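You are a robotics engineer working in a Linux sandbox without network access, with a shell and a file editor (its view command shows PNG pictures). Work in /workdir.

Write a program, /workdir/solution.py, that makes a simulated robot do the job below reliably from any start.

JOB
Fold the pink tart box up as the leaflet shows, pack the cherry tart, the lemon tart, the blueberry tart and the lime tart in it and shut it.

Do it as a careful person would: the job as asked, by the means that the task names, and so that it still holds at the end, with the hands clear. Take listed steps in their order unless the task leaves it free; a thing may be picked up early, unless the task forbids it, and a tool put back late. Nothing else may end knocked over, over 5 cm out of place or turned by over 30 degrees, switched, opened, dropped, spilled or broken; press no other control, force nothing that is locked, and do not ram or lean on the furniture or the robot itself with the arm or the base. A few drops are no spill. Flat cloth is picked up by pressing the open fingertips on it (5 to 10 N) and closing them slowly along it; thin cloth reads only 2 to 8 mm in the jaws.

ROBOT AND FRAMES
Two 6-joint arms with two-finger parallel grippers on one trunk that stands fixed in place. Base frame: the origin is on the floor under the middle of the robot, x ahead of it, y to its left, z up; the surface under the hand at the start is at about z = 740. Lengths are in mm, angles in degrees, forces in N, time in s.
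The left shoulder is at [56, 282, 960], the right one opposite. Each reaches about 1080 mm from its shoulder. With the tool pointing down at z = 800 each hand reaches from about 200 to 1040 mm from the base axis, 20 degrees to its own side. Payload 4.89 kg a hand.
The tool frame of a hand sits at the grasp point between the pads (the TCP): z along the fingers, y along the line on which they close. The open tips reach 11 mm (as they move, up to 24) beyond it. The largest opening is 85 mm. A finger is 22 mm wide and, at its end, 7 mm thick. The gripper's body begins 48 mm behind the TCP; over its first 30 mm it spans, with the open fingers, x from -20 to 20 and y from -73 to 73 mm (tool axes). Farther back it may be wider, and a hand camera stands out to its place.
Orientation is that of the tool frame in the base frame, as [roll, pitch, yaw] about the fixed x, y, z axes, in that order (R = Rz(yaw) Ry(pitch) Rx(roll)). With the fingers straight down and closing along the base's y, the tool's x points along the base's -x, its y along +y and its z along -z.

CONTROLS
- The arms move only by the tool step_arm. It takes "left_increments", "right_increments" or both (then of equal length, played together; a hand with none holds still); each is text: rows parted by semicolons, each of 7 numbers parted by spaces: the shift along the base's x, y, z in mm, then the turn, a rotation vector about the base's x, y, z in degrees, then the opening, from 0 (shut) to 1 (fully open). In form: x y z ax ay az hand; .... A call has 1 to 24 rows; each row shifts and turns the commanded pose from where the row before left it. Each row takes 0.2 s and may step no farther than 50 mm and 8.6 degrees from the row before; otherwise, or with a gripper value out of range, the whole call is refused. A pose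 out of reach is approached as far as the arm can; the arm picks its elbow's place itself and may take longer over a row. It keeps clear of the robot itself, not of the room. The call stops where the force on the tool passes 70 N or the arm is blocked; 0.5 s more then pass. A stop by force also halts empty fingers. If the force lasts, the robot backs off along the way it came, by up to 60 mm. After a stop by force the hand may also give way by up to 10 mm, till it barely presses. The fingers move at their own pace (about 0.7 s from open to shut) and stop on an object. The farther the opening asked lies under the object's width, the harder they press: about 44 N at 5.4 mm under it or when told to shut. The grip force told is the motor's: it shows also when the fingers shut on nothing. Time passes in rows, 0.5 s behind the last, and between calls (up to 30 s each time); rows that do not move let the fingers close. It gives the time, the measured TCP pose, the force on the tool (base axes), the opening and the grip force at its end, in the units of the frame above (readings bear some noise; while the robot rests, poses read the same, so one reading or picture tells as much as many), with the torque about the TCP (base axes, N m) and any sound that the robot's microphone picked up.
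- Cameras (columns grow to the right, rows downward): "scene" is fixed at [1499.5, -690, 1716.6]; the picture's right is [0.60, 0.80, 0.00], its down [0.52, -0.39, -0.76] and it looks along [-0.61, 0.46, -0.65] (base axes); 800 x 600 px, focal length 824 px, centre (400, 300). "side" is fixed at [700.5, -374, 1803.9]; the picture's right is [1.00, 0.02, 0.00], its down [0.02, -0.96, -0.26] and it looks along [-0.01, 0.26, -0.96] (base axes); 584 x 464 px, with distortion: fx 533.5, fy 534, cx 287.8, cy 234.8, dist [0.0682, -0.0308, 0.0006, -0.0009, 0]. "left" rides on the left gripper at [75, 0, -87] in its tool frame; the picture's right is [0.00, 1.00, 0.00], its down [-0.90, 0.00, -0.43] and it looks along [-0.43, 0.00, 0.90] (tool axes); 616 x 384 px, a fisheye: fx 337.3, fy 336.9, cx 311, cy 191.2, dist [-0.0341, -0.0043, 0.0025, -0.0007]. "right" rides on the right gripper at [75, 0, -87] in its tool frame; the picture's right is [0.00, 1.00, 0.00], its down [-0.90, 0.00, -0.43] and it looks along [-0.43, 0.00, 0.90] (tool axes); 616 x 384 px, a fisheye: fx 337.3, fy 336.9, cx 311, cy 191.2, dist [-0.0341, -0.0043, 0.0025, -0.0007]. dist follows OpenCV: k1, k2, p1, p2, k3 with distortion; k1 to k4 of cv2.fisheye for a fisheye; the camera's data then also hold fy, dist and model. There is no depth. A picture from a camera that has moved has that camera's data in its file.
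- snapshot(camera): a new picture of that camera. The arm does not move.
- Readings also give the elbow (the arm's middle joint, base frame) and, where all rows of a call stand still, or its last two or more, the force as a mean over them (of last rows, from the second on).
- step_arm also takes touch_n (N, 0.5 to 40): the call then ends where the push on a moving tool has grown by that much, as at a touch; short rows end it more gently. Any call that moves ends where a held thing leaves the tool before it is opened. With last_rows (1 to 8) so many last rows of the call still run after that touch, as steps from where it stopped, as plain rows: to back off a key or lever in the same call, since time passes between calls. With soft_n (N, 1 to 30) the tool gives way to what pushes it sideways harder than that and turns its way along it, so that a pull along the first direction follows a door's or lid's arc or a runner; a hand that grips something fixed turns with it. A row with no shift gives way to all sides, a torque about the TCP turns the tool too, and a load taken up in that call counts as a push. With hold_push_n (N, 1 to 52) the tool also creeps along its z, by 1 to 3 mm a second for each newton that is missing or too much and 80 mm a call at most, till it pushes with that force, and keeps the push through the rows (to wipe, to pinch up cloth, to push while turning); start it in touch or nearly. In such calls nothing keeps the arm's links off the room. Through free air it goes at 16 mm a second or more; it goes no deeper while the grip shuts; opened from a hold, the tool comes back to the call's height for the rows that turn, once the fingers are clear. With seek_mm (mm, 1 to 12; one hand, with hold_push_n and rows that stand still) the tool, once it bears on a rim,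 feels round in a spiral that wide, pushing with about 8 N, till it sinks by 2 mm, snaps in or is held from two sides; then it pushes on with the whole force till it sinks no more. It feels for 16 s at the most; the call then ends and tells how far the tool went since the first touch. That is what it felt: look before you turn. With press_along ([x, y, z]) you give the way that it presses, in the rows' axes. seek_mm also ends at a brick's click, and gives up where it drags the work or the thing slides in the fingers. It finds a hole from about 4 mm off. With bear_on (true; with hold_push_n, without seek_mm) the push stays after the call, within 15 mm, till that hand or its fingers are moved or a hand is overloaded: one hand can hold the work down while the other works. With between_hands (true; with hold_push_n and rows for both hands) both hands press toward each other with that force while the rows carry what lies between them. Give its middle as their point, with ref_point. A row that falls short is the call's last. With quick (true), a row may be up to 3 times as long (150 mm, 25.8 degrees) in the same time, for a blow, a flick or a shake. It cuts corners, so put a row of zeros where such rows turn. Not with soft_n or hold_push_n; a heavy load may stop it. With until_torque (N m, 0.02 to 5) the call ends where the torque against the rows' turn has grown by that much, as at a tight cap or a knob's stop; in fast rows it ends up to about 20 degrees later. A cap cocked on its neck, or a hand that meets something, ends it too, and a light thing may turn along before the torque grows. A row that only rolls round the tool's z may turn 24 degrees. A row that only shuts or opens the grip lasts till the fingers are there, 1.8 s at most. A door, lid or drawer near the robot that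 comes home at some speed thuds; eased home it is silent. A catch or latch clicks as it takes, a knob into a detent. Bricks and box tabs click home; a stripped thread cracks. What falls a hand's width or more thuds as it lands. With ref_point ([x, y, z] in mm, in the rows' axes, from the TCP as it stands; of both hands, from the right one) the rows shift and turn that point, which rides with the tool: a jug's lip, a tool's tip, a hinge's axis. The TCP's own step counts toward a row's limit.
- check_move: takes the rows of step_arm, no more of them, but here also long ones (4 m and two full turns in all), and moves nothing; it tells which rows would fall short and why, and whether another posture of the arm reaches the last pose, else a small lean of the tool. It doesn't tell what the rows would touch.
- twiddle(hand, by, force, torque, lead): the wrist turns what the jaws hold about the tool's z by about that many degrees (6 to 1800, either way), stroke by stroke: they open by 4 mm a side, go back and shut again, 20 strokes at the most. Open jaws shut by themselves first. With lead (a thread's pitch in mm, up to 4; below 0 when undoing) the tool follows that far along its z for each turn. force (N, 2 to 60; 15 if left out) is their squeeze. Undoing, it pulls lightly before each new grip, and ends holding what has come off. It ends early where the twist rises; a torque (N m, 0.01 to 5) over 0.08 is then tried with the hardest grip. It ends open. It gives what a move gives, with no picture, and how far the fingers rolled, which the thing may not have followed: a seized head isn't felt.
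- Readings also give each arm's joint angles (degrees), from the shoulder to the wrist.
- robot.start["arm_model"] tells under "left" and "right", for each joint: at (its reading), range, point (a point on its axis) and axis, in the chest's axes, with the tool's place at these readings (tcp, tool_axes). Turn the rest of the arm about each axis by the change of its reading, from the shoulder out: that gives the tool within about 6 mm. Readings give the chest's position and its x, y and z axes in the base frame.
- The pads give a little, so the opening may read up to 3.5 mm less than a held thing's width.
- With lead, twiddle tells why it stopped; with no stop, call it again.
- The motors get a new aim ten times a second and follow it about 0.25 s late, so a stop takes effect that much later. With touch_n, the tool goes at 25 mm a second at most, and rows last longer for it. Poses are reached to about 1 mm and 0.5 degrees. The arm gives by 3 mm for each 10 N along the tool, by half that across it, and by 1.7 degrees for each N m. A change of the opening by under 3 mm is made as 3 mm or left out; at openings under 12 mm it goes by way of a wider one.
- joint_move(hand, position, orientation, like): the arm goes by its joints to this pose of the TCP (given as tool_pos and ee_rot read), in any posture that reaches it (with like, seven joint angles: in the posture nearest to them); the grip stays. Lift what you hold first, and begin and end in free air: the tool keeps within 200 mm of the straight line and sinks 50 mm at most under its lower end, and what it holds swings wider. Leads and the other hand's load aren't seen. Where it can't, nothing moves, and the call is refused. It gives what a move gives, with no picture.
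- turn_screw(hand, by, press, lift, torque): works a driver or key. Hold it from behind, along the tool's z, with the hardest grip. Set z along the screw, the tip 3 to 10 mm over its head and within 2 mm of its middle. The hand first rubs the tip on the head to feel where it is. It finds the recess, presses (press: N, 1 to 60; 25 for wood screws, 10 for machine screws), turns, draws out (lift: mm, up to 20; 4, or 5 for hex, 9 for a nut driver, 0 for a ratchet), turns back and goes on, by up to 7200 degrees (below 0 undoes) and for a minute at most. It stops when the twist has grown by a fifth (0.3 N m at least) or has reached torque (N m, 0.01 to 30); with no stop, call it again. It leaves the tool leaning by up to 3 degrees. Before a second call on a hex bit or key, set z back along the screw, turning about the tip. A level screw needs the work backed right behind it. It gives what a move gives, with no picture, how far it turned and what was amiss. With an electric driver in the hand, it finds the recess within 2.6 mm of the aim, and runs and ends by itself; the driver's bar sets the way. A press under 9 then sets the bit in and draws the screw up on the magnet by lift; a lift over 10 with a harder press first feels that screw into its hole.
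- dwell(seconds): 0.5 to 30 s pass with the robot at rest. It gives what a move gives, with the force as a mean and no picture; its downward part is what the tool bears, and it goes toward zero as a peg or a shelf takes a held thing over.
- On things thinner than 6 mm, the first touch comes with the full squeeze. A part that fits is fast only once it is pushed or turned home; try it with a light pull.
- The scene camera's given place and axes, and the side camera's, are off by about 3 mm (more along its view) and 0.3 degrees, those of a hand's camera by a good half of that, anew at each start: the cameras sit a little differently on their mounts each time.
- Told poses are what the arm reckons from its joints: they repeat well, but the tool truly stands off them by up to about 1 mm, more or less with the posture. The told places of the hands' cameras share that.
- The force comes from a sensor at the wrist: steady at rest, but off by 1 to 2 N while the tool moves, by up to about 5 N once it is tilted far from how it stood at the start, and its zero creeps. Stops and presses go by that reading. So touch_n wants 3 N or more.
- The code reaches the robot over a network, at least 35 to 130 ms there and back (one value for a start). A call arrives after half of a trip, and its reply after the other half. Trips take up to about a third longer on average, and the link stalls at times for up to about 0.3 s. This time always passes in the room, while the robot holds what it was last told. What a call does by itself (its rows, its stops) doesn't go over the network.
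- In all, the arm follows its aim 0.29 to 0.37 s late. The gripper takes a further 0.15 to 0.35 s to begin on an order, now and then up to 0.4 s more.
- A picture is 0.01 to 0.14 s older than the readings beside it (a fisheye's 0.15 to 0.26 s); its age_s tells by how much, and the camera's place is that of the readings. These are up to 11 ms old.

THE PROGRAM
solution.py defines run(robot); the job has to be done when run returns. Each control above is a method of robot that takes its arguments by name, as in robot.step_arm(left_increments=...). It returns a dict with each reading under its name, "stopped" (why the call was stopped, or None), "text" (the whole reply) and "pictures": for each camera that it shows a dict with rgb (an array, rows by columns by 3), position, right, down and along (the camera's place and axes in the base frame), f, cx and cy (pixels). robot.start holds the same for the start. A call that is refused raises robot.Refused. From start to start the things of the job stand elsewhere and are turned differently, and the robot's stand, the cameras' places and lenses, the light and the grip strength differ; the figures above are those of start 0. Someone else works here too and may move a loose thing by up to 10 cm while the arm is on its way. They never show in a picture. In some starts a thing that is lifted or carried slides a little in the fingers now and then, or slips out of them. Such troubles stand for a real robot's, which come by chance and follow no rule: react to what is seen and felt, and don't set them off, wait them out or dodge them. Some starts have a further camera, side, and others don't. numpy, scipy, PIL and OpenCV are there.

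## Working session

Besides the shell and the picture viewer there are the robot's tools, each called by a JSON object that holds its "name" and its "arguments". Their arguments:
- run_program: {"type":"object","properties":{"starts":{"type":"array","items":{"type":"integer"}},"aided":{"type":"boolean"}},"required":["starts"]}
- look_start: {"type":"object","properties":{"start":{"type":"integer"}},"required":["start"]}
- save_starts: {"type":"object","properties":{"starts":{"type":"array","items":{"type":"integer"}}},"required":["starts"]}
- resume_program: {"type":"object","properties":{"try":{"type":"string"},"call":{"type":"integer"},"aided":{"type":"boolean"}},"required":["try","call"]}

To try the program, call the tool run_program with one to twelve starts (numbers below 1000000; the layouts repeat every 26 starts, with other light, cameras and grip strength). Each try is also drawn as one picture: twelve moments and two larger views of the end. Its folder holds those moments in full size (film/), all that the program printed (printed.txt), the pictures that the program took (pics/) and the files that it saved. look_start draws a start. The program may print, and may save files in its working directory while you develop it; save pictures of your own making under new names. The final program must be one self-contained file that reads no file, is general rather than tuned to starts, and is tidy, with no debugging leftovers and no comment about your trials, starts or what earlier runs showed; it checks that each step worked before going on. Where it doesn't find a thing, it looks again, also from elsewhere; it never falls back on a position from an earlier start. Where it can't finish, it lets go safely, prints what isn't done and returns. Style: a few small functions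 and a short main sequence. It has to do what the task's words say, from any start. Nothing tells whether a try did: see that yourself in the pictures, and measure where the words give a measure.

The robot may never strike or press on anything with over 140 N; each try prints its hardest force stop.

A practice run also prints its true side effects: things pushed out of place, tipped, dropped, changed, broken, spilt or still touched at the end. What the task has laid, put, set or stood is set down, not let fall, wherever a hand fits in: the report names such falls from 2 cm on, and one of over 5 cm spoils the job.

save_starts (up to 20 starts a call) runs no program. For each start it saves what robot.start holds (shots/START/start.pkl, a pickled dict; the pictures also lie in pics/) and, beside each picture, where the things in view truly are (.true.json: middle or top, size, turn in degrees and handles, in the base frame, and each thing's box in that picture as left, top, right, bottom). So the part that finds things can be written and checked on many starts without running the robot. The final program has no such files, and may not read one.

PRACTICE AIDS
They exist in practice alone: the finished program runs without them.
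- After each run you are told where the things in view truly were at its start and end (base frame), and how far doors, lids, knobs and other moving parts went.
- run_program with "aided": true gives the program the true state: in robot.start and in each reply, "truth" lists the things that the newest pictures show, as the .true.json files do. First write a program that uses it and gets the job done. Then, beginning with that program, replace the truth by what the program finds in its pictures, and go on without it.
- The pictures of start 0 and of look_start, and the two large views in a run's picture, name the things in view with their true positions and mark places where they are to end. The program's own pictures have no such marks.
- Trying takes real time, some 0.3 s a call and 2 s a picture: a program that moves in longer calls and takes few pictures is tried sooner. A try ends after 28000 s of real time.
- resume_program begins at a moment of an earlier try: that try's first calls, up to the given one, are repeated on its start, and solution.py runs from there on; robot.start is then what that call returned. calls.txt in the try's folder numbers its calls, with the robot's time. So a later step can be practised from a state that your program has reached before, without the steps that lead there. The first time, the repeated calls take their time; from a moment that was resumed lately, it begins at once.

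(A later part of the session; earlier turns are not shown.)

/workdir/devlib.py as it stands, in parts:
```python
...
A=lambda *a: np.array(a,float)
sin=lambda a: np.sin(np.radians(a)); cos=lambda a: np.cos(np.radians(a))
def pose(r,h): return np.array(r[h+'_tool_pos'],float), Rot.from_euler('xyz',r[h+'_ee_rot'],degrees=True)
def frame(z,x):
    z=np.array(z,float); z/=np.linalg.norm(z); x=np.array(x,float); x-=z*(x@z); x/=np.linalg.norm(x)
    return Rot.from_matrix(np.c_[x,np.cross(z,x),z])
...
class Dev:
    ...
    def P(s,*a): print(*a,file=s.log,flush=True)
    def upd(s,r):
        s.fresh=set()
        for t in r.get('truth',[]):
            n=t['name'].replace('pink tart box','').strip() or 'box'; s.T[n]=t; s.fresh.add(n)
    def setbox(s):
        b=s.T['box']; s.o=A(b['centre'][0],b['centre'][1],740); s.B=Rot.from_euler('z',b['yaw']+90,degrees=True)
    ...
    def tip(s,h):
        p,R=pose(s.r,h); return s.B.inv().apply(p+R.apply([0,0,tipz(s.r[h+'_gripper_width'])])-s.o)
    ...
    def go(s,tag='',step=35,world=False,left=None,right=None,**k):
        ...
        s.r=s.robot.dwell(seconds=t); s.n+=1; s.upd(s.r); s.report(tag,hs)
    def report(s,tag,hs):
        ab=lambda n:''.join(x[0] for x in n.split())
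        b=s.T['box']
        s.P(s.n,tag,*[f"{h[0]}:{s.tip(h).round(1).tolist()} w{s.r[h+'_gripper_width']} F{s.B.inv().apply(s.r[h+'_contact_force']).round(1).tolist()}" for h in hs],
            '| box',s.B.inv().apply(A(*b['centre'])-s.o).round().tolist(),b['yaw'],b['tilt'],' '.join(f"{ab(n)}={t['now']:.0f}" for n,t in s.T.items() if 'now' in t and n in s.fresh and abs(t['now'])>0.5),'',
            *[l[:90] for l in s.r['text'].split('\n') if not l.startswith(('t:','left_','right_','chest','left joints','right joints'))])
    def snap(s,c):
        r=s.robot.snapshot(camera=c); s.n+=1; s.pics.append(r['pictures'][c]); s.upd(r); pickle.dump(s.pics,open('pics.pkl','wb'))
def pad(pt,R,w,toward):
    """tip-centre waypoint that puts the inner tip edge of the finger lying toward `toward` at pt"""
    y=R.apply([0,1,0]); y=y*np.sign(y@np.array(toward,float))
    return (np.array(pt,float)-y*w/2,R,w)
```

```bash
cd /workdir; ./L
```

```text
/workdir/runs/007_start13
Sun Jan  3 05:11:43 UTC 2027
1 above l:[0.1, 9.8, 8.0] w85.3 F[0.3, -0.5, 0.6] r:[0.6, -249.8, 250.1] w0.0 F[-0.5, -0.1, 1.6] | box [0.0, 0.0, 1.0] -91.0 0  
2 press l:[0.3, 10.0, 1.7] w85.7 F[-3.5, 2.6, 13.8] | box [0.0, 0.0, 1.0] -91.0 0  
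3 drag l:[1.1, -53.5, 0.9] w88.0 F[-1.0, 6.7, 14.6] | box [2.0, -62.0, 1.0] -90.0 0  
4 dwell l:[1.0, -53.6, 0.7] w88.0 F[-0.2, 6.0, 14.0] r:[0.4, -249.6, 250.2] w0.0 F[-0.4, -0.2, 1.3] | box [2.0, -62.0, 1.0] -90.0 0  
5 under r:[0.0, -112.1, -32.1] w0.0 F[-1.1, -5.1, 0.5] | box [0.0, 0.0, 1.0] -90.0 0 rs=4 
7 dwell r:[0.1, -112.0, -31.8] w0.0 F[1.5, -5.4, 0.2] | box [0.0, 0.0, 1.0] -90.0 0 rs=4 
8 arc-22 r:[-0.2, -120.7, -20.2] w0.0 F[-0.9, -1.6, -1.1] | box [0.0, 0.0, 1.0] -90.0 0 rs=7 
9 arc-18 r:[-0.3, -120.5, -17.4] w0.0 F[0.5, -1.1, -1.5] | box [0.0, 0.0, 1.0] -90.0 0 rs=10 
10 arc-14 r:[-0.3, -121.8, -14.9] w0.0 F[0.5, -1.1, -2.8] | box [0.0, 0.0, 1.0] -90.0 0 rs=11 
11 arc-10 r:[-0.1, -122.7, -12.3] w0.0 F[1.0, -1.9, -3.1] | box [0.0, 0.0, 1.0] -90.0 0 rs=13 
12 arc-5 r:[-0.0, -122.7, -10.3] w0.0 F[0.2, -0.7, -3.7] | box [0.0, 0.0, 1.0] -90.0 0 rs=15 
13 arc0 r:[0.3, -123.8, -6.6] w0.0 F[0.7, -2.9, -3.2] | box [0.0, 0.0, 1.0] -90.0 0 rs=18 
14 arc-30 r:[-0.2, -117.9, -24.1] w0.0 F[-0.1, -0.9, 1.5] | box [0.0, 0.0, 1.0] -90.0 0 rs=6 
15 arc0 r:[0.2, -124.1, -6.1] w0.0 F[0.2, -2.1, -2.9] | box [0.0, 0.0, 1.0] -90.0 0 rs=18 
16 arc10 r:[-0.1, -123.3, 0.5] w0.0 F[-0.5, -1.4, -3.3] | box [0.0, 0.0, 1.0] -90.0 0 rs=25 
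17 arc20 r:[0.1, -121.9, 6.9] w0.0 F[0.2, -1.2, -3.7] | box [0.0, 0.0, 1.0] -90.0 0 rs=32 
18 arc30 r:[-0.3, -119.0, 12.7] w0.0 F[-0.2, -1.5, -4.0] | box [0.0, 0.0, 1.0] -90.0 0 rs=39 
19 arc-25 r:[0.1, -118.9, -21.2] w0.0 F[-0.7, -0.2, 1.9] | box [0.0, -1.0, 1.0] -90.0 0 rs=18 
20 arc30 r:[-0.3, -119.2, 13.3] w0.0 F[0.1, -1.4, -2.8] | box [0.0, -1.0, 1.0] -90.0 0 rs=39 
21 arc45 r:[-0.1, -113.5, 21.2] w0.0 F[0.3, -2.1, -2.8] | box [0.0, -1.0, 1.0] -90.0 0 rs=51 
22 arc60 r:[-0.1, -106.5, 27.4] w0.0 F[0.5, -3.0, -3.6] | box [0.0, -1.0, 1.0] -90.0 0 rs=62 
23 arc-10 r:[-0.3, -122.5, -12.1] w0.0 F[-0.2, -0.4, 1.7] | box [0.0, -1.0, 1.0] -90.0 0 rs=30 
24 arc60 r:[-0.2, -106.1, 27.6] w0.0 F[-1.1, -2.8, -3.0] | box [0.0, -1.0, 1.0] -90.0 0 rs=63 
25 arc75 r:[-0.4, -97.2, 32.2] w0.0 F[-0.3, -3.3, -2.3] | box [0.0, -1.0, 1.0] -90.0 0 rs=75 
26 arc90 r:[-0.3, -87.7, 34.0] w0.0 F[-0.7, -4.6, -0.4] | box [0.0, -1.0, 1.0] -90.0 0 rs=88 
27 arc80 r:[-0.0, -94.4, 33.5] w0.0 F[0.6, -2.2, 1.3] | box [0.0, -1.0, 1.0] -90.0 0 rs=79 
28 arc70 r:[0.1, -100.5, 31.2] w0.0 F[0.9, -1.9, -0.2] | box [0.0, -1.0, 1.0] -90.0 0 rs=71 
29 arc60 r:[-0.0, -106.2, 28.2] w0.0 F[0.0, -0.9, 0.5] | box [0.0, -1.0, 1.0] -90.0 0 rs=63 
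30 arc0 r:[-0.4, -123.6, -5.4] w0.0 F[0.1, -0.2, 1.4] | box [0.0, -1.0, 1.0] -90.0 0 rs=45 
31 arc90 r:[-0.4, -87.8, 34.3] w0.0 F[0.1, -4.3, -1.3] | box [0.0, -1.0, 1.0] -90.0 0 rs=88 
32 arc105 r:[-0.2, -78.3, 34.0] w0.0 F[-1.2, -5.1, 0.7] | box [0.0, -1.0, 1.0] -90.0 0 rs=102 
33 arc120 r:[0.1, -68.9, 30.9] w0.0 F[-1.1, -4.8, 1.7] | box [0.0, -1.0, 1.0] -90.0 0 rs=118 
34 arc0 r:[0.1, -123.5, -5.2] w0.0 F[-0.3, -0.3, 1.6] | box [0.0, -1.0, 1.0] -90.0 0 rs=62 
35 arc135 r:[-0.1, -60.9, 25.1] w0.0 F[-0.2, -4.5, 3.0] | box [0.0, -1.0, 1.0] -90.0 0 rs=134 
36 arc150 r:[-0.0, -57.0, 21.2] w0.0 F[-4.7, -10.1, 14.1] | box [0.0, -1.0, 1.0] -90.0 0 rs=144 rfe=-22 rbe=-22 
37 arc20 r:[-0.4, -121.6, 8.1] w0.0 F[-0.2, 0.1, 2.0] | box [0.0, -1.0, 1.0] -90.0 0 rs=79 rfe=-7 rbe=-7 
38 arc170 r:[0.1, -52.6, 13.5] w0.0 F[-6.2, -10.4, 27.7] | box [0.0, -1.0, 1.0] -90.0 0 rs=161 rfe=-78 rbe=-78 
39 arc20 r:[-0.1, -121.9, 8.3] w0.0 F[0.4, 0.4, 1.7] | box [0.0, -1.0, 1.0] -90.0 0 rs=88 rfe=-38 rbe=-38 
40 dwell r:[-0.0, -121.9, 8.3] w0.0 F[0.4, 0.5, 1.6] | box [0.0, -1.0, 1.0] -90.0 0 rs=88 rfe=-38 rbe=-38 
41 dwell r:[-0.0, -122.0, 8.3] w0.0 F[0.3, 0.4, 1.6] | box [0.0, -1.0, 1.0] -90.0 0 rs=88 rfe=-38 rbe=-38 
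```

```bash
cd /workdir
cat > exp.py <<'E'
def run(robot):
    d=Dev(robot)
    def hold(h,u,v,s):
        R=frame([0,-s*0.15,-1],[0,s,0])
        d.go('above',**{h:[([u,v,120],R,85),([u,v,9],R,85)]})
        d.go('press',**{h:[([u,v,9],R,85)]*6},hold_push_n=35,bear_on=True,press_along=[0,0,-1]); d.cmd[h][:2]=pose(d.r,h); d.setbox()
    def up(h,s):
        t=d.tip(h); R=frame([0,0,-1],[0,s,0])
        d.go('up',**{h:[(t+[0,0,100],d.B.inv()*d.cmd[h][1],d.cmd[h][2]),([t[0],s*150,120],R,0)]})
    def lift(h,u,s,hv,L,face,inter):
        R=frame([0,0,-1],[0,s,0] if face==11 else [-1,0,0])
        p=lambda r,z:([u,s*(hv+r+face),z],R,0)
        d.go('above',**{h:[p(L+6,120),p(L+6,5)]})
        d.go('touch',**{h:[p(L+6,-4)]},step=1,touch_n=3); z=d.tip(h)[2]+0.2
        d.go('in',**{h:[p(L-inter,z)]*3},step=2)
        for a in (5,10,15,20,30,40):
            d.go('arc%d'%a,**{h:[p((L-inter)*cos(a),z+(L-inter)*sin(a))]},step=2)
        d.go('out',**{h:[p(L+10,25)]})
        up(h,s)
    RL=frame([0,0,-1],[0,1,0]);RR=frame([0,0,-1],[0,-1,0])
    d.go('start',left=[([0,100,280],RL,85)],right=[([0,-150,280],RR,0)])
    hold('left',0,20,1); d.snap('left'); lift('right',0,-1,81.3,51.7,11,5); up('left',1)
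    hold('right',0,-20,-1); lift('left',0,1,81.3,51.7,7,5); up('right',-1)
    hold('left',225,20,1); d.snap('left'); lift('right',230,-1,76.7,44.3,11,7); up('left',1)
    hold('right',225,-20,-1); lift('left',230,1,76.7,44.3,7,7); up('right',-1)
E
cat devlib.py exp.py > solution.py
```

```text
(no output)
```

{"name": "run_program", "arguments": {"starts": [13], "aided": true}}

```text
start 13: the program ran to its end; ended at 111 s after 59 calls; force stops 1, the hardest at 86 N; side effects: none; picture: runs/008_start13/film.png
truly, at the start (base frame, mm): pink tart box middle [590.0, -87.0, 741.0], turned -91.0 degrees; cherry tart middle [318.0, -133.0, 750.0], turned -30.0 degrees; pink tart box inside top [592.0, -87.0, 743.0], turned -91.0 degrees; lemon tart middle [339.0, 32.0, 750.0], turned -57.0 degrees; blueberry tart middle [1019.0, -149.0, 750.0], turned -27.0 degrees; lime tart middle [1024.0, 45.0, 750.0], turned -154.0 degrees; box leaflet middle [700.0, 241.0, 873.0], turned -3.0 degrees; pink tart box left side middle [592.0, 20.0, 741.0], turned to -0.0 degrees (shut 90.0, open 0.0); pink tart box left back ear middle [704.0, 18.0, 741.0], turned to 0.0 degrees (shut 90.0, open 0.0); pink tart box left front ear middle [480.0, 22.0, 741.0], turned to -0.0 degrees (shut 90.0, open 0.0); pink tart box right side middle [588.0, -194.0, 741.0], turned to -0.0 degrees (shut 90.0, open 0.0); pink tart box right front ear middle [476.0, -192.0, 741.0], turned to -0.0 degrees (shut 90.0, open 0.0); pink tart box right back ear middle [700.0, -196.0, 741.0], turned to 0.0 degrees (shut 90.0, open 0.0); pink tart box front wall middle [478.0, -85.0, 741.0], turned to -0.0 degrees (shut 90.0, open 0.0); pink tart box left lid wing middle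 [815.0, 5.0, 741.0], turned to 0.0 degrees (shut 90.0, open 0.0); pink tart box back wall middle [702.0, -89.0, 741.0], turned to -0.0 degrees (shut 90.0, open 0.0)
truly, at the end (base frame, mm): pink tart box middle [593.0, -90.0, 742.0], turned -91.0 degrees; cherry tart middle [318.0, -133.0, 750.0], turned -30.0 degrees; pink tart box inside top [595.0, -90.0, 743.0], turned -91.0 degrees; lemon tart middle [339.0, 32.0, 750.0], turned -57.0 degrees; blueberry tart middle [1019.0, -149.0, 750.0], turned -27.0 degrees; lime tart middle [1024.0, 45.0, 750.0], turned -154.0 degrees; pink tart box right lid wing middle [814.0, -190.0, 746.0], turned to 12.7 degrees (shut 90.0, open 0.0); pink tart box left lid wing middle [817.0, 3.0, 746.0], turned to 12.2 degrees (shut 90.0, open 0.0); pink tart box right back ear middle [703.0, -198.0, 748.0], turned to 0.0 degrees (shut 90.0, open 0.0); pink tart box left back ear middle [706.0, 15.0, 742.0], turned to 0.0 degrees (shut 90.0, open 0.0); pink tart box lid middle [812.0, -93.0, 741.0], turned to 0.0 degrees (shut 90.0, open 0.0); pink tart box lid flap middle [915.0, -95.0, 742.0], turned to 0.1 degrees (shut 90.0, open 0.0); box leaflet middle [700.0, 241.0, 873.0], turned -3.0 degrees; pink tart box back wall middle [705.0, -92.0, 742.0], turned to -0.0 degrees (shut 90.0, open 0.0); pink tart box right side middle [592.0, -197.0, 748.0], turned to 13.9 degrees (shut 90.0, open 0.0); pink tart box left side middle [595.0, 17.0, 742.0], turned to 0.0 degrees (shut 90.0, open 0.0)
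truly, parts that move: pink tart box left side turns from 90 (shut) to 0 (open) degrees: -0 at the start, -0 to -0 on the way, 0 at the end; pink tart box left back ear turns from 90 (shut) to 0 (open) degrees: 0 at the start, 0 to 0 on the way, 0 at the end; pink tart box left front ear turns from 90 (shut) to 0 (open) degrees: -0 at the start, -0 to -0 on the way, 0 at the end; pink tart box right side turns from 90 (shut) to 0 (open) degrees: -0 at the start, -0 to 38 on the way, 13.9 at the end; pink tart box right front ear turns from 90 (shut) to 0 (open) degrees: -0 at the start, -0 to -0 on the way, -0 at the end; pink tart box right back ear turns from 90 (shut) to 0 (open) degrees: 0 at the start, 0 to 0 on the way, 0 at the end; pink tart box front wall turns from 90 (shut) to 0 (open) degrees: -0 at the start, -0 to -0 on the way, 0 at the end; pink tart box left lid wing turns from 90 (shut) to 0 (open) degrees: 0 at the start, 0 to 34.6 on the way, 12.2 at the end
```

```bash
cd /workdir; ./L | grep -v -E "above| up "
```

```text
/workdir/runs/008_start13
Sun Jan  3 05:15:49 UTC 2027
1 start l:[-0.1, 100.6, 279.9] w85.3 F[-0.1, 1.1, -0.4] r:[0.3, -149.0, 279.8] w0.0 F[-0.7, -0.7, 0.5] | box [0.0, 0.0, 1.0] -91.0 0  
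3 press l:[0.2, 19.7, 2.8] w85.7 F[-9.6, 4.5, 34.0] | box [0.0, 0.0, 1.0] -91.0 0  
6 touch r:[-0.4, -149.2, -0.4] w0.0 F[0.3, -1.4, 1.8] | box [0.0, 0.0, 1.0] -91.0 0   stopped in row 9 (right hand): the force on the tool changed by as much as was asked; the 
7 in r:[0.2, -143.8, -0.2] w0.0 F[-1.4, -13.5, 2.5] | box [0.0, 0.0, 1.0] -91.0 0  
8 arc5 r:[0.3, -143.5, 2.8] w0.0 F[0.0, -12.9, -1.0] | box [0.0, 0.0, 1.0] -91.0 0 rs=3 
9 arc10 r:[0.4, -143.0, 7.4] w0.0 F[-0.7, -12.1, -0.5] | box [1.0, 0.0, 1.0] -91.0 0 rs=8 
10 arc15 r:[0.4, -142.3, 10.6] w0.0 F[1.4, -14.5, -1.4] | box [1.0, 0.0, 1.0] -91.0 0 rs=12 
11 arc20 r:[0.6, -141.4, 14.3] w0.0 F[1.5, -14.3, -1.4] | box [1.0, 0.0, 1.0] -91.0 0 rs=16 
12 arc30 r:[0.7, -137.8, 23.0] w0.0 F[0.3, -15.4, 1.7] | box [1.0, 0.0, 1.0] -91.0 0 rs=27 
13 arc40 r:[0.7, -132.9, 31.4] w0.0 F[0.1, -13.4, 3.9] | box [1.0, 0.0, 1.0] -91.0 0 rs=38 
14 out r:[0.1, -153.5, 24.8] w0.0 F[-0.7, -0.2, 0.6] | box [1.0, 0.0, 1.0] -91.0 0 rs=14 
18 press r:[-0.0, -19.7, 3.7] w85.7 F[-6.9, -3.2, 35.1] | box [1.0, 0.0, 1.0] -91.0 0 rs=14 
20 touch l:[-1.4, 147.1, -0.8] w0.0 F[0.9, 0.4, 0.7] | box [0.0, 0.0, 1.0] -91.0 0 rs=14  stops so far: 1, the hardest at 86 N stopped in row 2 (left hand): the force on the tool changed by as much as was asked; the c
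21 in l:[0.4, 134.8, -0.4] w0.0 F[-0.8, 0.6, 1.3] | box [1.0, -3.0, 2.0] -91.0 0 rs=14  stops so far: 1, the hardest at 86 N
22 arc5 l:[0.6, 134.9, 2.8] w0.0 F[1.0, -0.4, 0.5] | box [1.0, -3.0, 1.0] -91.0 0 rs=14  stops so far: 1, the hardest at 86 N
23 arc10 l:[-0.2, 133.8, 7.0] w0.0 F[0.5, -0.4, 0.3] | box [1.0, -3.0, 1.0] -91.0 0 rs=14  stops so far: 1, the hardest at 86 N
24 arc15 l:[0.2, 132.8, 11.0] w0.0 F[0.2, 0.1, 0.3] | box [1.0, -3.0, 1.0] -91.0 0 rs=14  stops so far: 1, the hardest at 86 N
25 arc20 l:[0.1, 131.7, 15.2] w0.0 F[0.7, 0.5, 0.7] | box [1.0, -3.0, 1.0] -91.0 0 rs=14  stops so far: 1, the hardest at 86 N
26 arc30 l:[-0.4, 128.6, 22.3] w0.0 F[-0.6, 0.4, -0.5] | box [1.0, -3.0, 1.0] -91.0 0 rs=14  stops so far: 1, the hardest at 86 N
27 arc40 l:[0.1, 123.8, 29.3] w0.0 F[0.1, 0.2, -0.2] | box [1.0, -3.0, 1.0] -91.0 0 rs=14  stops so far: 1, the hardest at 86 N
28 out l:[0.1, 149.9, 25.0] w0.0 F[0.6, -0.1, 1.1] | box [1.0, -3.0, 2.0] -91.0 0 rs=14  stops so far: 1, the hardest at 86 N
32 press l:[225.7, 20.0, 2.7] w86.1 F[-8.7, 4.0, 34.2] | box [1.0, -3.0, 2.0] -91.0 0 rs=14  stops so far: 1, the hardest at 86 N
35 touch r:[229.6, -138.2, -0.1] w0.0 F[-0.4, -0.5, 0.9] | box [0.0, 0.0, 2.0] -91.0 0 rs=14  stops so far: 1, the hardest at 86 N stopped in row 9 (right hand): the force on the tool changed by as much as was asked; the 
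36 in r:[229.7, -130.6, -0.1] w0.0 F[-3.1, -12.3, 2.1] | box [0.0, 0.0, 2.0] -91.0 0 rs=14  stops so far: 1, the hardest at 86 N
37 arc5 r:[230.1, -130.3, 2.1] w0.0 F[0.7, -12.9, -0.9] | box [0.0, -1.0, 2.0] -91.0 0 rs=14 rlw=3  stops so far: 1, the hardest at 86 N
38 arc10 r:[230.0, -130.1, 4.7] w0.0 F[0.1, -14.7, -1.6] | box [0.0, -1.0, 2.0] -91.0 0 rs=14 rlw=7  stops so far: 1, the hardest at 86 N
39 arc15 r:[229.9, -129.7, 8.3] w0.0 F[0.5, -15.3, -2.2] | box [0.0, -1.0, 2.0] -91.0 0 rs=14 rlw=11  stops so far: 1, the hardest at 86 N
40 arc20 r:[229.9, -129.1, 10.7] w0.0 F[0.5, -15.2, -2.1] | box [0.0, -1.0, 2.0] -91.0 0 rs=14 rlw=15  stops so far: 1, the hardest at 86 N
41 arc30 r:[230.5, -126.2, 18.5] w0.0 F[1.2, -16.5, 1.6] | box [0.0, -1.0, 2.0] -91.0 0 rs=14 rlw=26  stops so far: 1, the hardest at 86 N
42 arc40 r:[230.4, -122.5, 24.9] w0.0 F[-1.0, -15.5, 5.0] | box [0.0, -1.0, 2.0] -91.0 0 rs=14 rlw=36  stops so far: 1, the hardest at 86 N
43 out r:[230.1, -142.0, 23.3] w0.0 F[-0.3, -0.6, -0.4] | box [0.0, -1.0, 2.0] -91.0 0 rs=14 rlw=13  stops so far: 1, the hardest at 86 N
47 press r:[226.1, -19.4, 3.5] w85.7 F[-8.3, -2.8, 35.4] | box [0.0, -1.0, 2.0] -91.0 0 rs=14 rlw=13  stops so far: 1, the hardest at 86 N
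49 touch l:[228.4, 134.3, -1.3] w0.0 F[-1.8, 1.3, 4.8] | box [0.0, 0.0, 2.0] -91.0 0 rs=14 rlw=13  stops so far: 1, the hardest at 86 N stopped in row 4 (left hand): the force on the tool changed by as much as was asked; the c
50 in l:[230.1, 126.8, -1.1] w0.0 F[-2.9, 13.8, 4.7] | box [0.0, 0.0, 2.0] -91.0 0 rs=14 rlw=13  stops so far: 1, the hardest at 86 N
51 arc5 l:[230.4, 126.6, -0.9] w0.0 F[-2.1, 12.4, -0.7] | box [-0.0, 1.0, 2.0] -91.0 0 rs=14 rlw=13  stops so far: 1, the hardest at 86 N
52 arc10 l:[230.7, 126.1, 1.9] w0.0 F[-2.6, 13.4, -0.8] | box [-0.0, 1.0, 2.0] -91.0 0 rs=14 llw=4 rlw=13  stops so far: 1, the hardest at 86 N
53 arc15 l:[230.8, 125.5, 6.0] w0.0 F[1.1, 12.4, -1.1] | box [1.0, 1.0, 2.0] -91.0 0 rs=14 llw=10 rlw=13  stops so far: 1, the hardest at 86 N
54 arc20 l:[230.9, 124.7, 8.9] w0.0 F[0.1, 14.2, -0.4] | box [1.0, 1.0, 2.0] -91.0 0 rs=14 llw=14 rlw=13  stops so far: 1, the hardest at 86 N
55 arc30 l:[231.1, 122.6, 14.9] w0.0 F[-0.7, 13.7, 0.5] | box [1.0, 1.0, 2.0] -91.0 0 rs=14 llw=22 rlw=13  stops so far: 1, the hardest at 86 N
56 arc40 l:[231.1, 118.2, 22.5] w0.0 F[-2.1, 14.9, 4.6] | box [1.0, 1.0, 2.0] -91.0 0 rs=14 llw=35 rlw=13  stops so far: 1, the hardest at 86 N
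57 out l:[229.7, 138.5, 23.8] w0.0 F[0.3, 0.6, 0.4] | box [1.0, 1.0, 2.0] -91.0 0 rs=14 llw=12 rlw=13  stops so far: 1, the hardest at 86 N
```

```bash
cd /workdir; ./L | grep -E "^(15|16|17|19|48) " | cut -c1-330; ls runs/008_start13/film
```

```text
15 up r:[0.1, -149.9, 120.4] w0.0 F[-0.1, -0.6, 0.5] | box [1.0, 0.0, 1.0] -91.0 0 rs=14 
16 up l:[0.2, 150.9, 103.6] w0.0 F[0.9, -0.1, -0.3] | box [1.0, 0.0, 2.0] -91.0 0 rs=14 
17 above r:[-0.5, -20.0, 8.6] w85.3 F[-0.3, -0.4, 0.7] | box [1.0, 0.0, 2.0] -91.0 0 rs=14 
19 above l:[-1.5, 147.1, -0.8] w0.0 F[-0.2, 1.0, 3.7] | box [0.0, 0.0, 1.0] -91.0 0 rs=14  stops so far: 1, the hardest at 86 N stopped in row 16 (left hand): the force on the tool passed its limit at 86 N (the reading
48 above l:[228.5, 134.3, -1.3] w0.0 F[-9.2, 2.7, 25.1] | box [0.0, 0.0, 2.0] -91.0 0 rs=14 rlw=13  stops so far: 1, the hardest at 86 N
00_0s.png
01_13s.png
02_18s.png
03_31s.png
04_43s.png
05_56s.png
06_61s.png
07_73s.png
08_86s.png
09_97s.png
10_104s.png
11_111s.png
```

View /workdir/runs/008_start13/film.png

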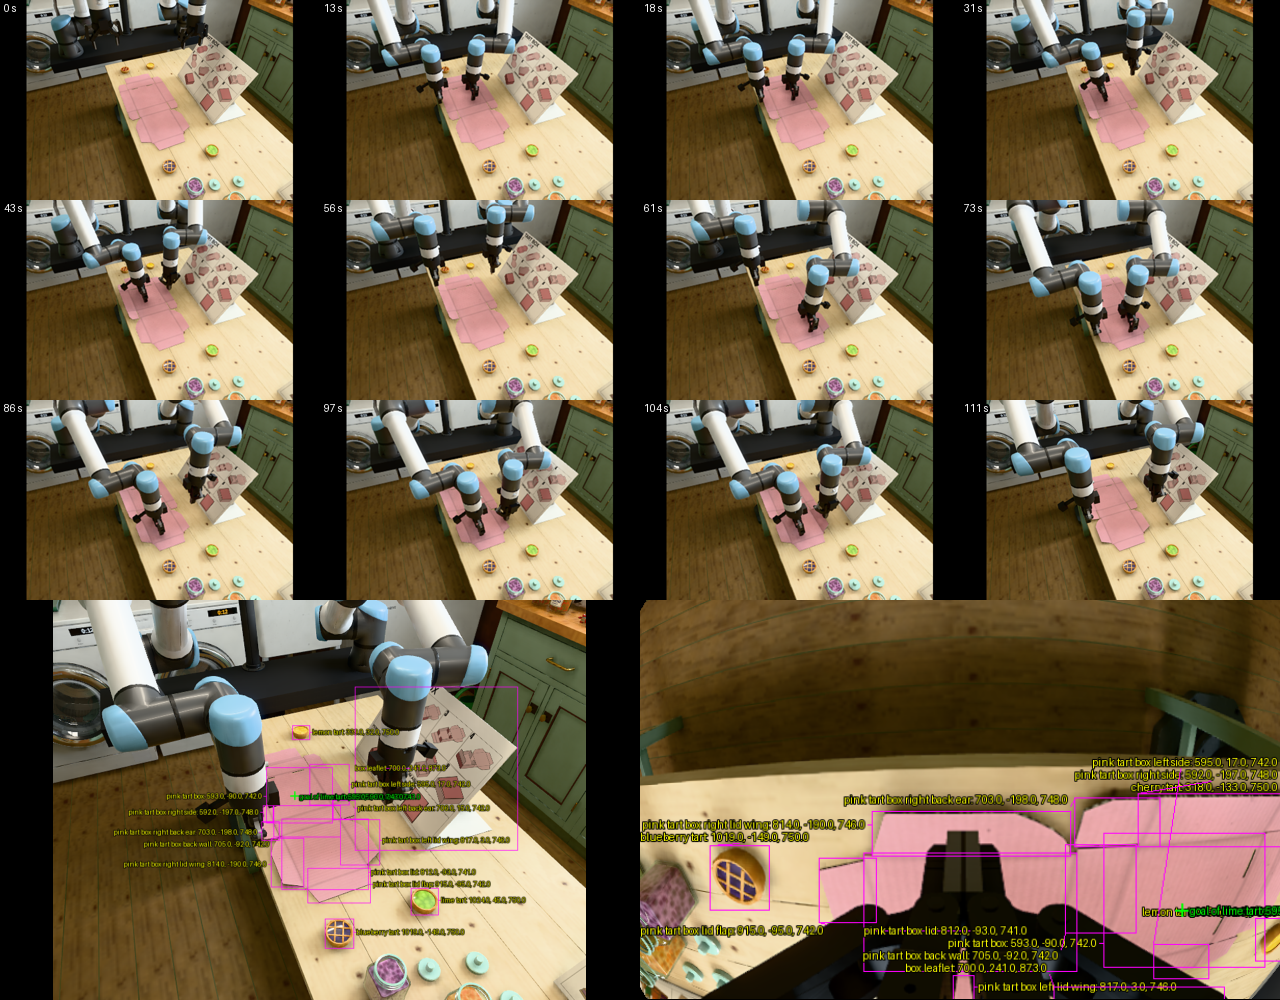

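```bash
cd /workdir
python3 - <<'E'
s=open('devlib.py').read()
a=s.index('    def report'); b=s.index('    def snap')
s=s[:a]+'''    def report(s,tag,hs):
        if not tag: return
        ab=lambda n:''.join(x[0] for x in n.split())
        f=lambda v,k=0:' '.join('%.*f'%(k,x) for x in v)
        b=s.T['box']
        s.P(s.n,tag,*[f"{h[0]}[{f(s.tip(h),1)}] w{s.r[h+'_gripper_width']:.0f}/{s.r[h+'_finger_force']:.0f} F[{f(s.B.inv().apply(s.r[h+'_contact_force']))}]" for h in hs],
            '|',f(s.B.inv().apply(A(*b['centre'])-s.o)),'%d %d'%(b['yaw'],b['tilt']),' '.join(f"{ab(n)}={t['now']:.0f}" for n,t in sorted(s.T.items()) if 'now' in t and n in s.fresh and abs(t['now'])>1.5 and (not s.show or ab(n) in s.show)),
            *[l[:100] for l in s.r['text'].split('\\n') if not l.startswith(('t:','left_','right_','chest','left joints','right joints','stops so')) and 'as was asked' not in l])
    show=()
    def hold(s,h,u,v,R,w=85,n=30,z=3):
        s.go(**{h:[([u,v,130],R,w),([u,v,z+25],R,w),([u,v,z+9],R,w)]})
        s.go('hold',**{h:[([u,v,z+9],R,w)]*6},hold_push_n=n,bear_on=True,press_along=[0,0,-1]); s.setbox()
    def free(s,h,dz=120):
        w=s.cmd[h][2]/85
        s.r=s.robot.step_arm(**{h+'_increments':';'.join(['0 0 %f 0 0 0 %f'%(z,w) for z in [6,6,8]+[(dz-20)/4]*4+[0]*3])}); s.n+=1
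        s.cmd[h][:2]=pose(s.r,h); s.upd(s.r)
'''+s[b:]
open('devlib.py','w').write(s)
E
cat > steps.py <<'E'
HAND={1:'left',-1:'right'}
def RT(s,out=0,fwd=0):
    """tool leaning outward by `out` and toward +u by `fwd` degrees"""
    return Rot.from_euler('yx',[fwd,-s*out],degrees=True)*frame([0,0,-1],[0,s,0])
def park(d,s,u=0):
    d.go(**{HAND[s]:[([u,s*130,140],RT(s),0)]})
def flap(d,s,hinge,out,L,face,inter,lift,top,R=None):
    h=HAND[s]; R=R or RT(s); hinge=A(*hinge,0); out=A(*out,0)
    p=lambda r,z:(hinge+out*(r+face)+[0,0,z],R,0)
    d.go(**{h:[p(L+7,120),p(L+7,20),p(L+7,5)]})
    d.go('touch',**{h:[p(L+7,-4)]},step=1,touch_n=3); z=d.tip(h)[2]+0.3
    d.go('in',**{h:[p(L-inter,z)]*2},step=2)
    d.go('lift',**{h:[p((L-inter)*cos(a),z+(L-inter)*sin(a)) for a in np.linspace(0,lift,13)[1:]]})
    d.go('under',**{h:[p(L+9,z+(L-inter)*sin(lift)),p(L+9,z+8),p(L+9,z+1.5),p(L+5,z+1.5),p(L+2,z+1.5)]},step=8)
    return p,z
def side(d,s,top=134):
    L=51.7;h=HAND[s]
    p,z=flap(d,s,(0,s*81.3),(0,s),L,11,5,40,top)
    d.go('a90',**{h:[p((L-1)*cos(a)+1.5*sin(a),z+1.5+(L-1)*(sin(a)-sin(14))) for a in np.linspace(14,90,12)]})
    d.go('top',**{h:[p(40*cos(a)+1.5*sin(a),z+1.5+40*sin(a)-1.5*cos(a)) for a in [*np.linspace(95,top,6),top,top]]})
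    d.go('rel',**{h:[p(0,42),p(28,42),p(35,60),p(35,90)]},step=10)
def ear(d,s,e,top=150,th=72):
    h=HAND[s]; R=RT(s,90-th)
    e2=A(0,s*cos(th),sin(th)); n=A(0,-s*sin(th),cos(th)); U=A(e,0,0)
    def p(a,hh=26,r=38):
        off=1.5+11*abs(cos(a))+7*abs(sin(a))
        return (A(e*83.3,s*81.3,1.5)+hh*e2+r*(cos(a)*U+sin(a)*n)-off*(-sin(a)*U+cos(a)*n),R,0)
    d.go(**{h:[p(-15,90),p(-15,40),p(-15)]})
    d.go('ear90',**{h:[p(a) for a in np.linspace(0,90,8)]})
    d.go('eartop',**{h:[p(a) for a in np.linspace(100,top,6)]})
    d.go('earrel',**{h:[p(a) for a in np.linspace(top,60,6)]+[p(60,95)]})
def front(d,s):
    h=HAND[s]; L=106.2; v=s*15
    d.show=('fw','wt','iw','rs','ls','rfe','lfe')
    p,z=flap(d,s,(-86.8,v),(-1,0),L,7,3.5,28,0)
    for aa in ((10,20,30),(40,50,60),(70,80,90)):
        d.go('a%d'%aa[-1],**{h:[p((L-2)*cos(a)+1.5*sin(a),z+1.5+(L-2)*(sin(a)-sin(10))) for a in aa]},step=8)
    q=lambda a,r:p(-3-r*sin(a),z+53+r*cos(a))
    for a,r in ((15,36),(30,36),(50,35),(70,32),(85,30)):
        d.go('roll%d'%a,**{h:[q(a,r)]},step=5)
    d.snap('scene');d.snap(h)
E
cat > exp.py <<'E'
def run(robot):
    d=Dev(robot)
    d.go(left=[([0,100,280],RT(1),85)],right=[([0,-150,280],RT(-1),0)])
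    d.hold('left',0,40,RT(1,10)); d.snap('left'); side(d,-1); park(d,-1); d.free('left'); park(d,1)
    d.hold('right',0,-40,RT(-1,10)); side(d,1); ear(d,1,1); ear(d,1,-1); park(d,1); d.free('right'); park(d,-1)
    d.hold('left',25,45,RT(1,15),w=30); ear(d,-1,1); ear(d,-1,-1); d.snap('scene')
    front(d,-1)
E
cat devlib.py steps.py exp.py > solution.py
```

```text
(no output)
```

{"name": "run_program", "arguments": {"starts": [13], "aided": true}}

```text
start 13: the program ran to its end; ended at 136 s after 62 calls; force stops 0; side effects: tart box is still touched; tart box left back ear is still touched; picture: runs/009_start13/film.png
truly, at the start (base frame, mm): pink tart box middle [590.0, -87.0, 741.0], turned -91.0 degrees; cherry tart middle [318.0, -133.0, 750.0], turned -30.0 degrees; pink tart box inside top [592.0, -87.0, 743.0], turned -91.0 degrees; lemon tart middle [339.0, 32.0, 750.0], turned -57.0 degrees; blueberry tart middle [1019.0, -149.0, 750.0], turned -27.0 degrees; lime tart middle [1024.0, 45.0, 750.0], turned -154.0 degrees; box leaflet middle [700.0, 241.0, 873.0], turned -3.0 degrees; pink tart box left side middle [592.0, 20.0, 741.0], turned to -0.0 degrees (shut 90.0, open 0.0); pink tart box left back ear middle [704.0, 18.0, 741.0], turned to 0.0 degrees (shut 90.0, open 0.0); pink tart box left front ear middle [480.0, 22.0, 741.0], turned to -0.0 degrees (shut 90.0, open 0.0); pink tart box right side middle [588.0, -194.0, 741.0], turned to -0.0 degrees (shut 90.0, open 0.0); pink tart box right front ear middle [476.0, -192.0, 741.0], turned to -0.0 degrees (shut 90.0, open 0.0); pink tart box right back ear middle [700.0, -196.0, 741.0], turned to 0.0 degrees (shut 90.0, open 0.0); pink tart box front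 wall middle [478.0, -85.0, 741.0], turned to -0.0 degrees (shut 90.0, open 0.0); pink tart box left lid wing middle [815.0, 5.0, 741.0], turned to 0.0 degrees (shut 90.0, open 0.0); pink tart box back wall middle [702.0, -89.0, 741.0], turned to -0.0 degrees (shut 90.0, open 0.0)
truly, at the end (base frame, mm): pink tart box middle [537.0, -88.0, 742.0], turned -105.0 degrees; cherry tart middle [311.0, -136.0, 750.0], turned -29.0 degrees; pink tart box inside top [539.0, -89.0, 743.0], turned -105.0 degrees; lemon tart middle [339.0, 32.0, 750.0], turned -57.0 degrees; blueberry tart middle [1019.0, -149.0, 750.0], turned -27.0 degrees; lime tart middle [1024.0, 45.0, 750.0], turned -154.0 degrees; pink tart box left back ear middle [666.0, -34.0, 768.0], turned to 17.9 degrees (shut 90.0, open 0.0); pink tart box left side middle [561.0, 2.0, 765.0], turned to 62.8 degrees (shut 90.0, open 0.0); pink tart box right side middle [514.0, -176.0, 766.0], turned to 68.8 degrees (shut 90.0, open 0.0); pink tart box back wall middle [646.0, -117.0, 742.0], turned to 0.7 degrees (shut 90.0, open 0.0); pink tart box right front ear middle [405.0, -147.0, 766.0], turned to -0.4 degrees (shut 90.0, open 0.0); pink tart box front wall middle [429.0, -59.0, 742.0], turned to -0.2 degrees (shut 90.0, open 0.0); pink tart box wall top middle [401.0, -52.0, 742.0], turned to -0.1 degrees (shut 90.0, open 0.0); pink tart box right back ear middle [622.0, -204.0, 765.0], turned to 1.3 degrees (shut 90.0, open 0.0); pink tart box left lid wing middle [777.0, -52.0, 742.0], turned to 1.4 degrees (shut 90.0, open 0.0); pink tart box lid middle [749.0, -145.0, 742.0], turned to -0.6 degrees (shut 90.0, open 0.0)
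truly, parts that move: pink tart box left side turns from 90 (shut) to 0 (open) degrees: -0 at the start, -0 to 128.8 on the way, 62.8 at the end; pink tart box left back ear turns from 90 (shut) to 0 (open) degrees: 0 at the start, 0 to 115.7 on the way, 17.9 at the end; pink tart box left front ear turns from 90 (shut) to 0 (open) degrees: -0 at the start, -0 to 1 on the way, 1 at the end; pink tart box right side turns from 90 (shut) to 0 (open) degrees: -0 at the start, -0 to 131.5 on the way, 68.8 at the end; pink tart box right front ear turns from 90 (shut) to 0 (open) degrees: -0 at the start, -0.4 to 4.3 on the way, -0.4 at the end; pink tart box right back ear turns from 90 (shut) to 0 (open) degrees: 0 at the start, -2.2 to 1.4 on the way, 1.3 at the end; pink tart box front wall turns from 90 (shut) to 0 (open) degrees: -0 at the start, -0.5 to 0.1 on the way, -0.2 at the end; pink tart box left lid wing turns from 90 (shut) to 0 (open) degrees: 0 at the start, 0 to 1.4 on the way, 1.4 at the end
```

```bash
cd /workdir; ./L
```

```text
/workdir/runs/009_start13
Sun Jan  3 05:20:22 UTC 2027
3 hold l[-0.1 40.7 3.3] w86/0 F[-8 4 29] | 0 0 1 -91 0 
6 touch r[-0.6 -150.3 -0.2] w0/17 F[-4 0 7] | 0 0 1 -91 0 
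7 in r[0.5 -143.4 0.4] w0/11 F[-1 -12 3] | 0 0 1 -91 0 
8 lift r[0.6 -132.7 31.9] w0/11 F[-0 -14 5] | 1 0 1 -91 0 rs=38
9 under r[-0.2 -146.2 1.9] w0/17 F[-1 -1 0] | 1 0 1 -91 0 rs=14
10 a90 r[0.8 -94.4 41.5] w0/11 F[1 -4 2] | 1 0 1 -91 0 rs=89
11 top r[0.5 -66.8 32.3] w0/11 F[-1 -5 2] | 1 0 1 -91 0 rs=132
12 rel r[0.5 -126.8 89.9] w0/16 F[-0 -1 -0] | 1 0 1 -91 0 rs=68
17 hold r[0.7 -39.6 4.0] w86/0 F[-7 -3 29] | 1 0 1 -91 0 rs=68
19 touch l[-0.4 150.5 -1.0] w0/16 F[-1 1 3] | 0 0 1 -91 0 rs=68
20 in l[0.4 143.2 -0.9] w0/12 F[-0 10 1] | 0 0 1 -91 0 rs=68
21 lift l[0.6 129.0 29.5] w0/17 F[-1 1 0] | 0 0 1 -91 0 ls=2 rs=68
22 under l[-0.3 146.9 1.2] w0/16 F[-1 0 0] | 0 0 1 -91 0 ls=2 rs=68
23 a90 l[0.4 94.8 50.5] w0/11 F[-6 6 23] | 1 -1 1 -92 0 ls=87 rs=68
24 top l[0.4 67.3 32.9] w0/11 F[1 2 4] | 1 -1 1 -91 0 ls=129 rs=68
25 rel l[-0.1 127.9 90.9] w0/16 F[-1 0 0] | 1 -1 1 -91 0 ls=66 rs=68
27 ear90 l[91.8 52.5 37.3] w0/16 F[3 1 -2] | -11 -12 1 -95 0 lbe=85 ls=90 rs=67 hardest press of base, trunk or arm so far: 51 N
28 eartop l[57.5 58.5 35.9] w0/16 F[1 1 1] | -28 -19 1 -87 0 lbe=116 ls=71 rs=67 hardest press of base, trunk or arm so far: 51 N
29 earrel l[113.1 85.9 99.1] w0/17 F[1 -0 -0] | -28 -19 1 -87 0 lbe=59 ls=66 rs=67 hardest press of base, trunk or arm so far: 51 N
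31 ear90 l[-92.3 53.8 36.8] w0/16 F[-3 3 -0] | -20 -31 1 -85 0 lbe=59 ls=92 rs=67 hardest press of base, trunk or arm so far: 51 N
32 eartop l[-57.2 59.5 35.6] w0/17 F[-0 0 -0] | -18 -34 1 -84 0 lbe=59 ls=84 rs=67 hardest press of base, trunk or arm so far: 51 N
33 earrel l[-114.0 85.5 99.2] w0/16 F[0 -0 -0] | -19 -35 1 -84 0 lbe=59 ls=66 rs=67 hardest press of base, trunk or arm so far: 51 N
38 hold l[31.7 46.1 7.8] w32/6 F[5 4 26] | -29 -25 5 -90 3 bw=3 lbe=39 ls=63 rs=67 hardest press of base, trunk or arm so far: 51 N
40 ear90 r[106.7 -59.2 37.7] w0/11 F[1 -2 2] | -2 0 4 -90 2 bw=2 lbe=35 ls=64 rbe=-2 rs=130 hardest press of base, trunk or arm so far: 51 N stopped in row 7 (left hand): the held thing left the tool; the commanded pose is now the measured o
41 eartop r[59.0 -58.3 39.0] w0/11 F[3 2 8] | -17 17 1 -101 0 lbe=24 ls=63 rs=127 hardest press of base, trunk or arm so far: 51 N
42 earrel r[114.2 -85.7 98.8] w0/16 F[0 -1 0] | -18 17 2 -101 1 lbe=24 ls=63 rs=74 hardest press of base, trunk or arm so far: 51 N
44 ear90 r[-92.0 -53.1 36.5] w0/16 F[-1 -2 1] | -21 22 2 -104 0 lbe=21 ls=63 rs=97 hardest press of base, trunk or arm so far: 51 N
45 eartop r[-57.0 -59.4 35.0] w0/16 F[-1 -1 1] | -22 23 1 -105 0 lbe=20 ls=63 rs=98 hardest press of base, trunk or arm so far: 51 N
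46 earrel r[-113.5 -85.6 98.9] w0/16 F[0 -0 1] | -25 27 2 -107 0 lbe=17 ls=62 rs=74 hardest press of base, trunk or arm so far: 51 N
49 touch r[-206.8 -15.2 0.1] w0/16 F[-0 -1 1] | -26 27 1 -107 0 ls=62 rs=74 hardest press of base, trunk or arm so far: 51 N
50 in r[-201.0 -14.6 2.5] w0/11 F[-17 -1 10] | -25 26 2 -106 0 ls=63 rfe=4 rs=75 hardest press of base, trunk or arm so far: 51 N
51 lift r[-183.8 -15.0 48.7] w0/15 F[-0 -1 0] | -25 24 2 -105 0 ls=63 rs=72 hardest press of base, trunk or arm so far: 51 N
52 under r[-202.1 -14.0 2.6] w0/11 F[-2 -1 6] | -25 24 2 -106 0 ls=62 rs=72 hardest press of base, trunk or arm so far: 51 N
53 a30 r[-184.3 -14.5 35.6] w0/15 F[-0 0 1] | -24 22 2 -104 0 ls=63 rs=69 hardest press of base, trunk or arm so far: 51 N
54 a60 r[-146.8 -14.5 74.4] w0/15 F[-1 -1 0] | -24 22 2 -105 0 ls=63 rs=69 hardest press of base, trunk or arm so far: 51 N
55 a90 r[-94.8 -14.8 88.3] w0/15 F[-0 -0 1] | -24 23 2 -105 0 ls=63 rs=69 hardest press of base, trunk or arm so far: 51 N
56 roll15 r[-80.9 -14.1 88.2] w0/15 F[-0 -1 0] | -24 23 2 -105 0 ls=63 rs=69 hardest press of base, trunk or arm so far: 51 N
57 roll30 r[-72.6 -14.5 85.0] w0/16 F[-0 -0 1] | -25 23 2 -105 0 ls=63 rs=69 hardest press of base, trunk or arm so far: 51 N
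58 roll50 r[-64.0 -14.5 76.1] w0/15 F[-0 -0 1] | -25 23 2 -105 0 ls=63 rs=69 hardest press of base, trunk or arm so far: 51 N
59 roll70 r[-60.6 -14.6 64.7] w0/16 F[0 -0 1] | -25 23 2 -105 0 ls=63 rs=69 hardest press of base, trunk or arm so far: 51 N
60 roll85 r[-60.6 -14.3 56.5] w0/16 F[0 -1 1] | -25 23 2 -105 0 ls=63 rs=69 hardest press of base, trunk or arm so far: 51 N
```

```bash
cd /workdir; sed -n 25,28p runs/009_start13/calls.txt; ls runs/009_start13/film; python3 -c "
from PIL import Image
import glob
f=sorted(glob.glob('runs/009_start13/film/*'))
W=Image.new('RGB',(1600,600))
for i,k in enumerate((5,6)): W.paste(Image.open(f[k]),(800*i,0))
W.save('pics/a.png')"
```

```text
25 61.0 s step_arm
26 63.0 s step_arm
27 65.6 s step_arm
28 67.5 s step_arm
00_0s.png
01_13s.png
02_24s.png
03_35s.png
04_50s.png
05_61s.png
06_79s.png
07_92s.png
08_106s.png
09_116s.png
10_129s.png
11_136s.png
```

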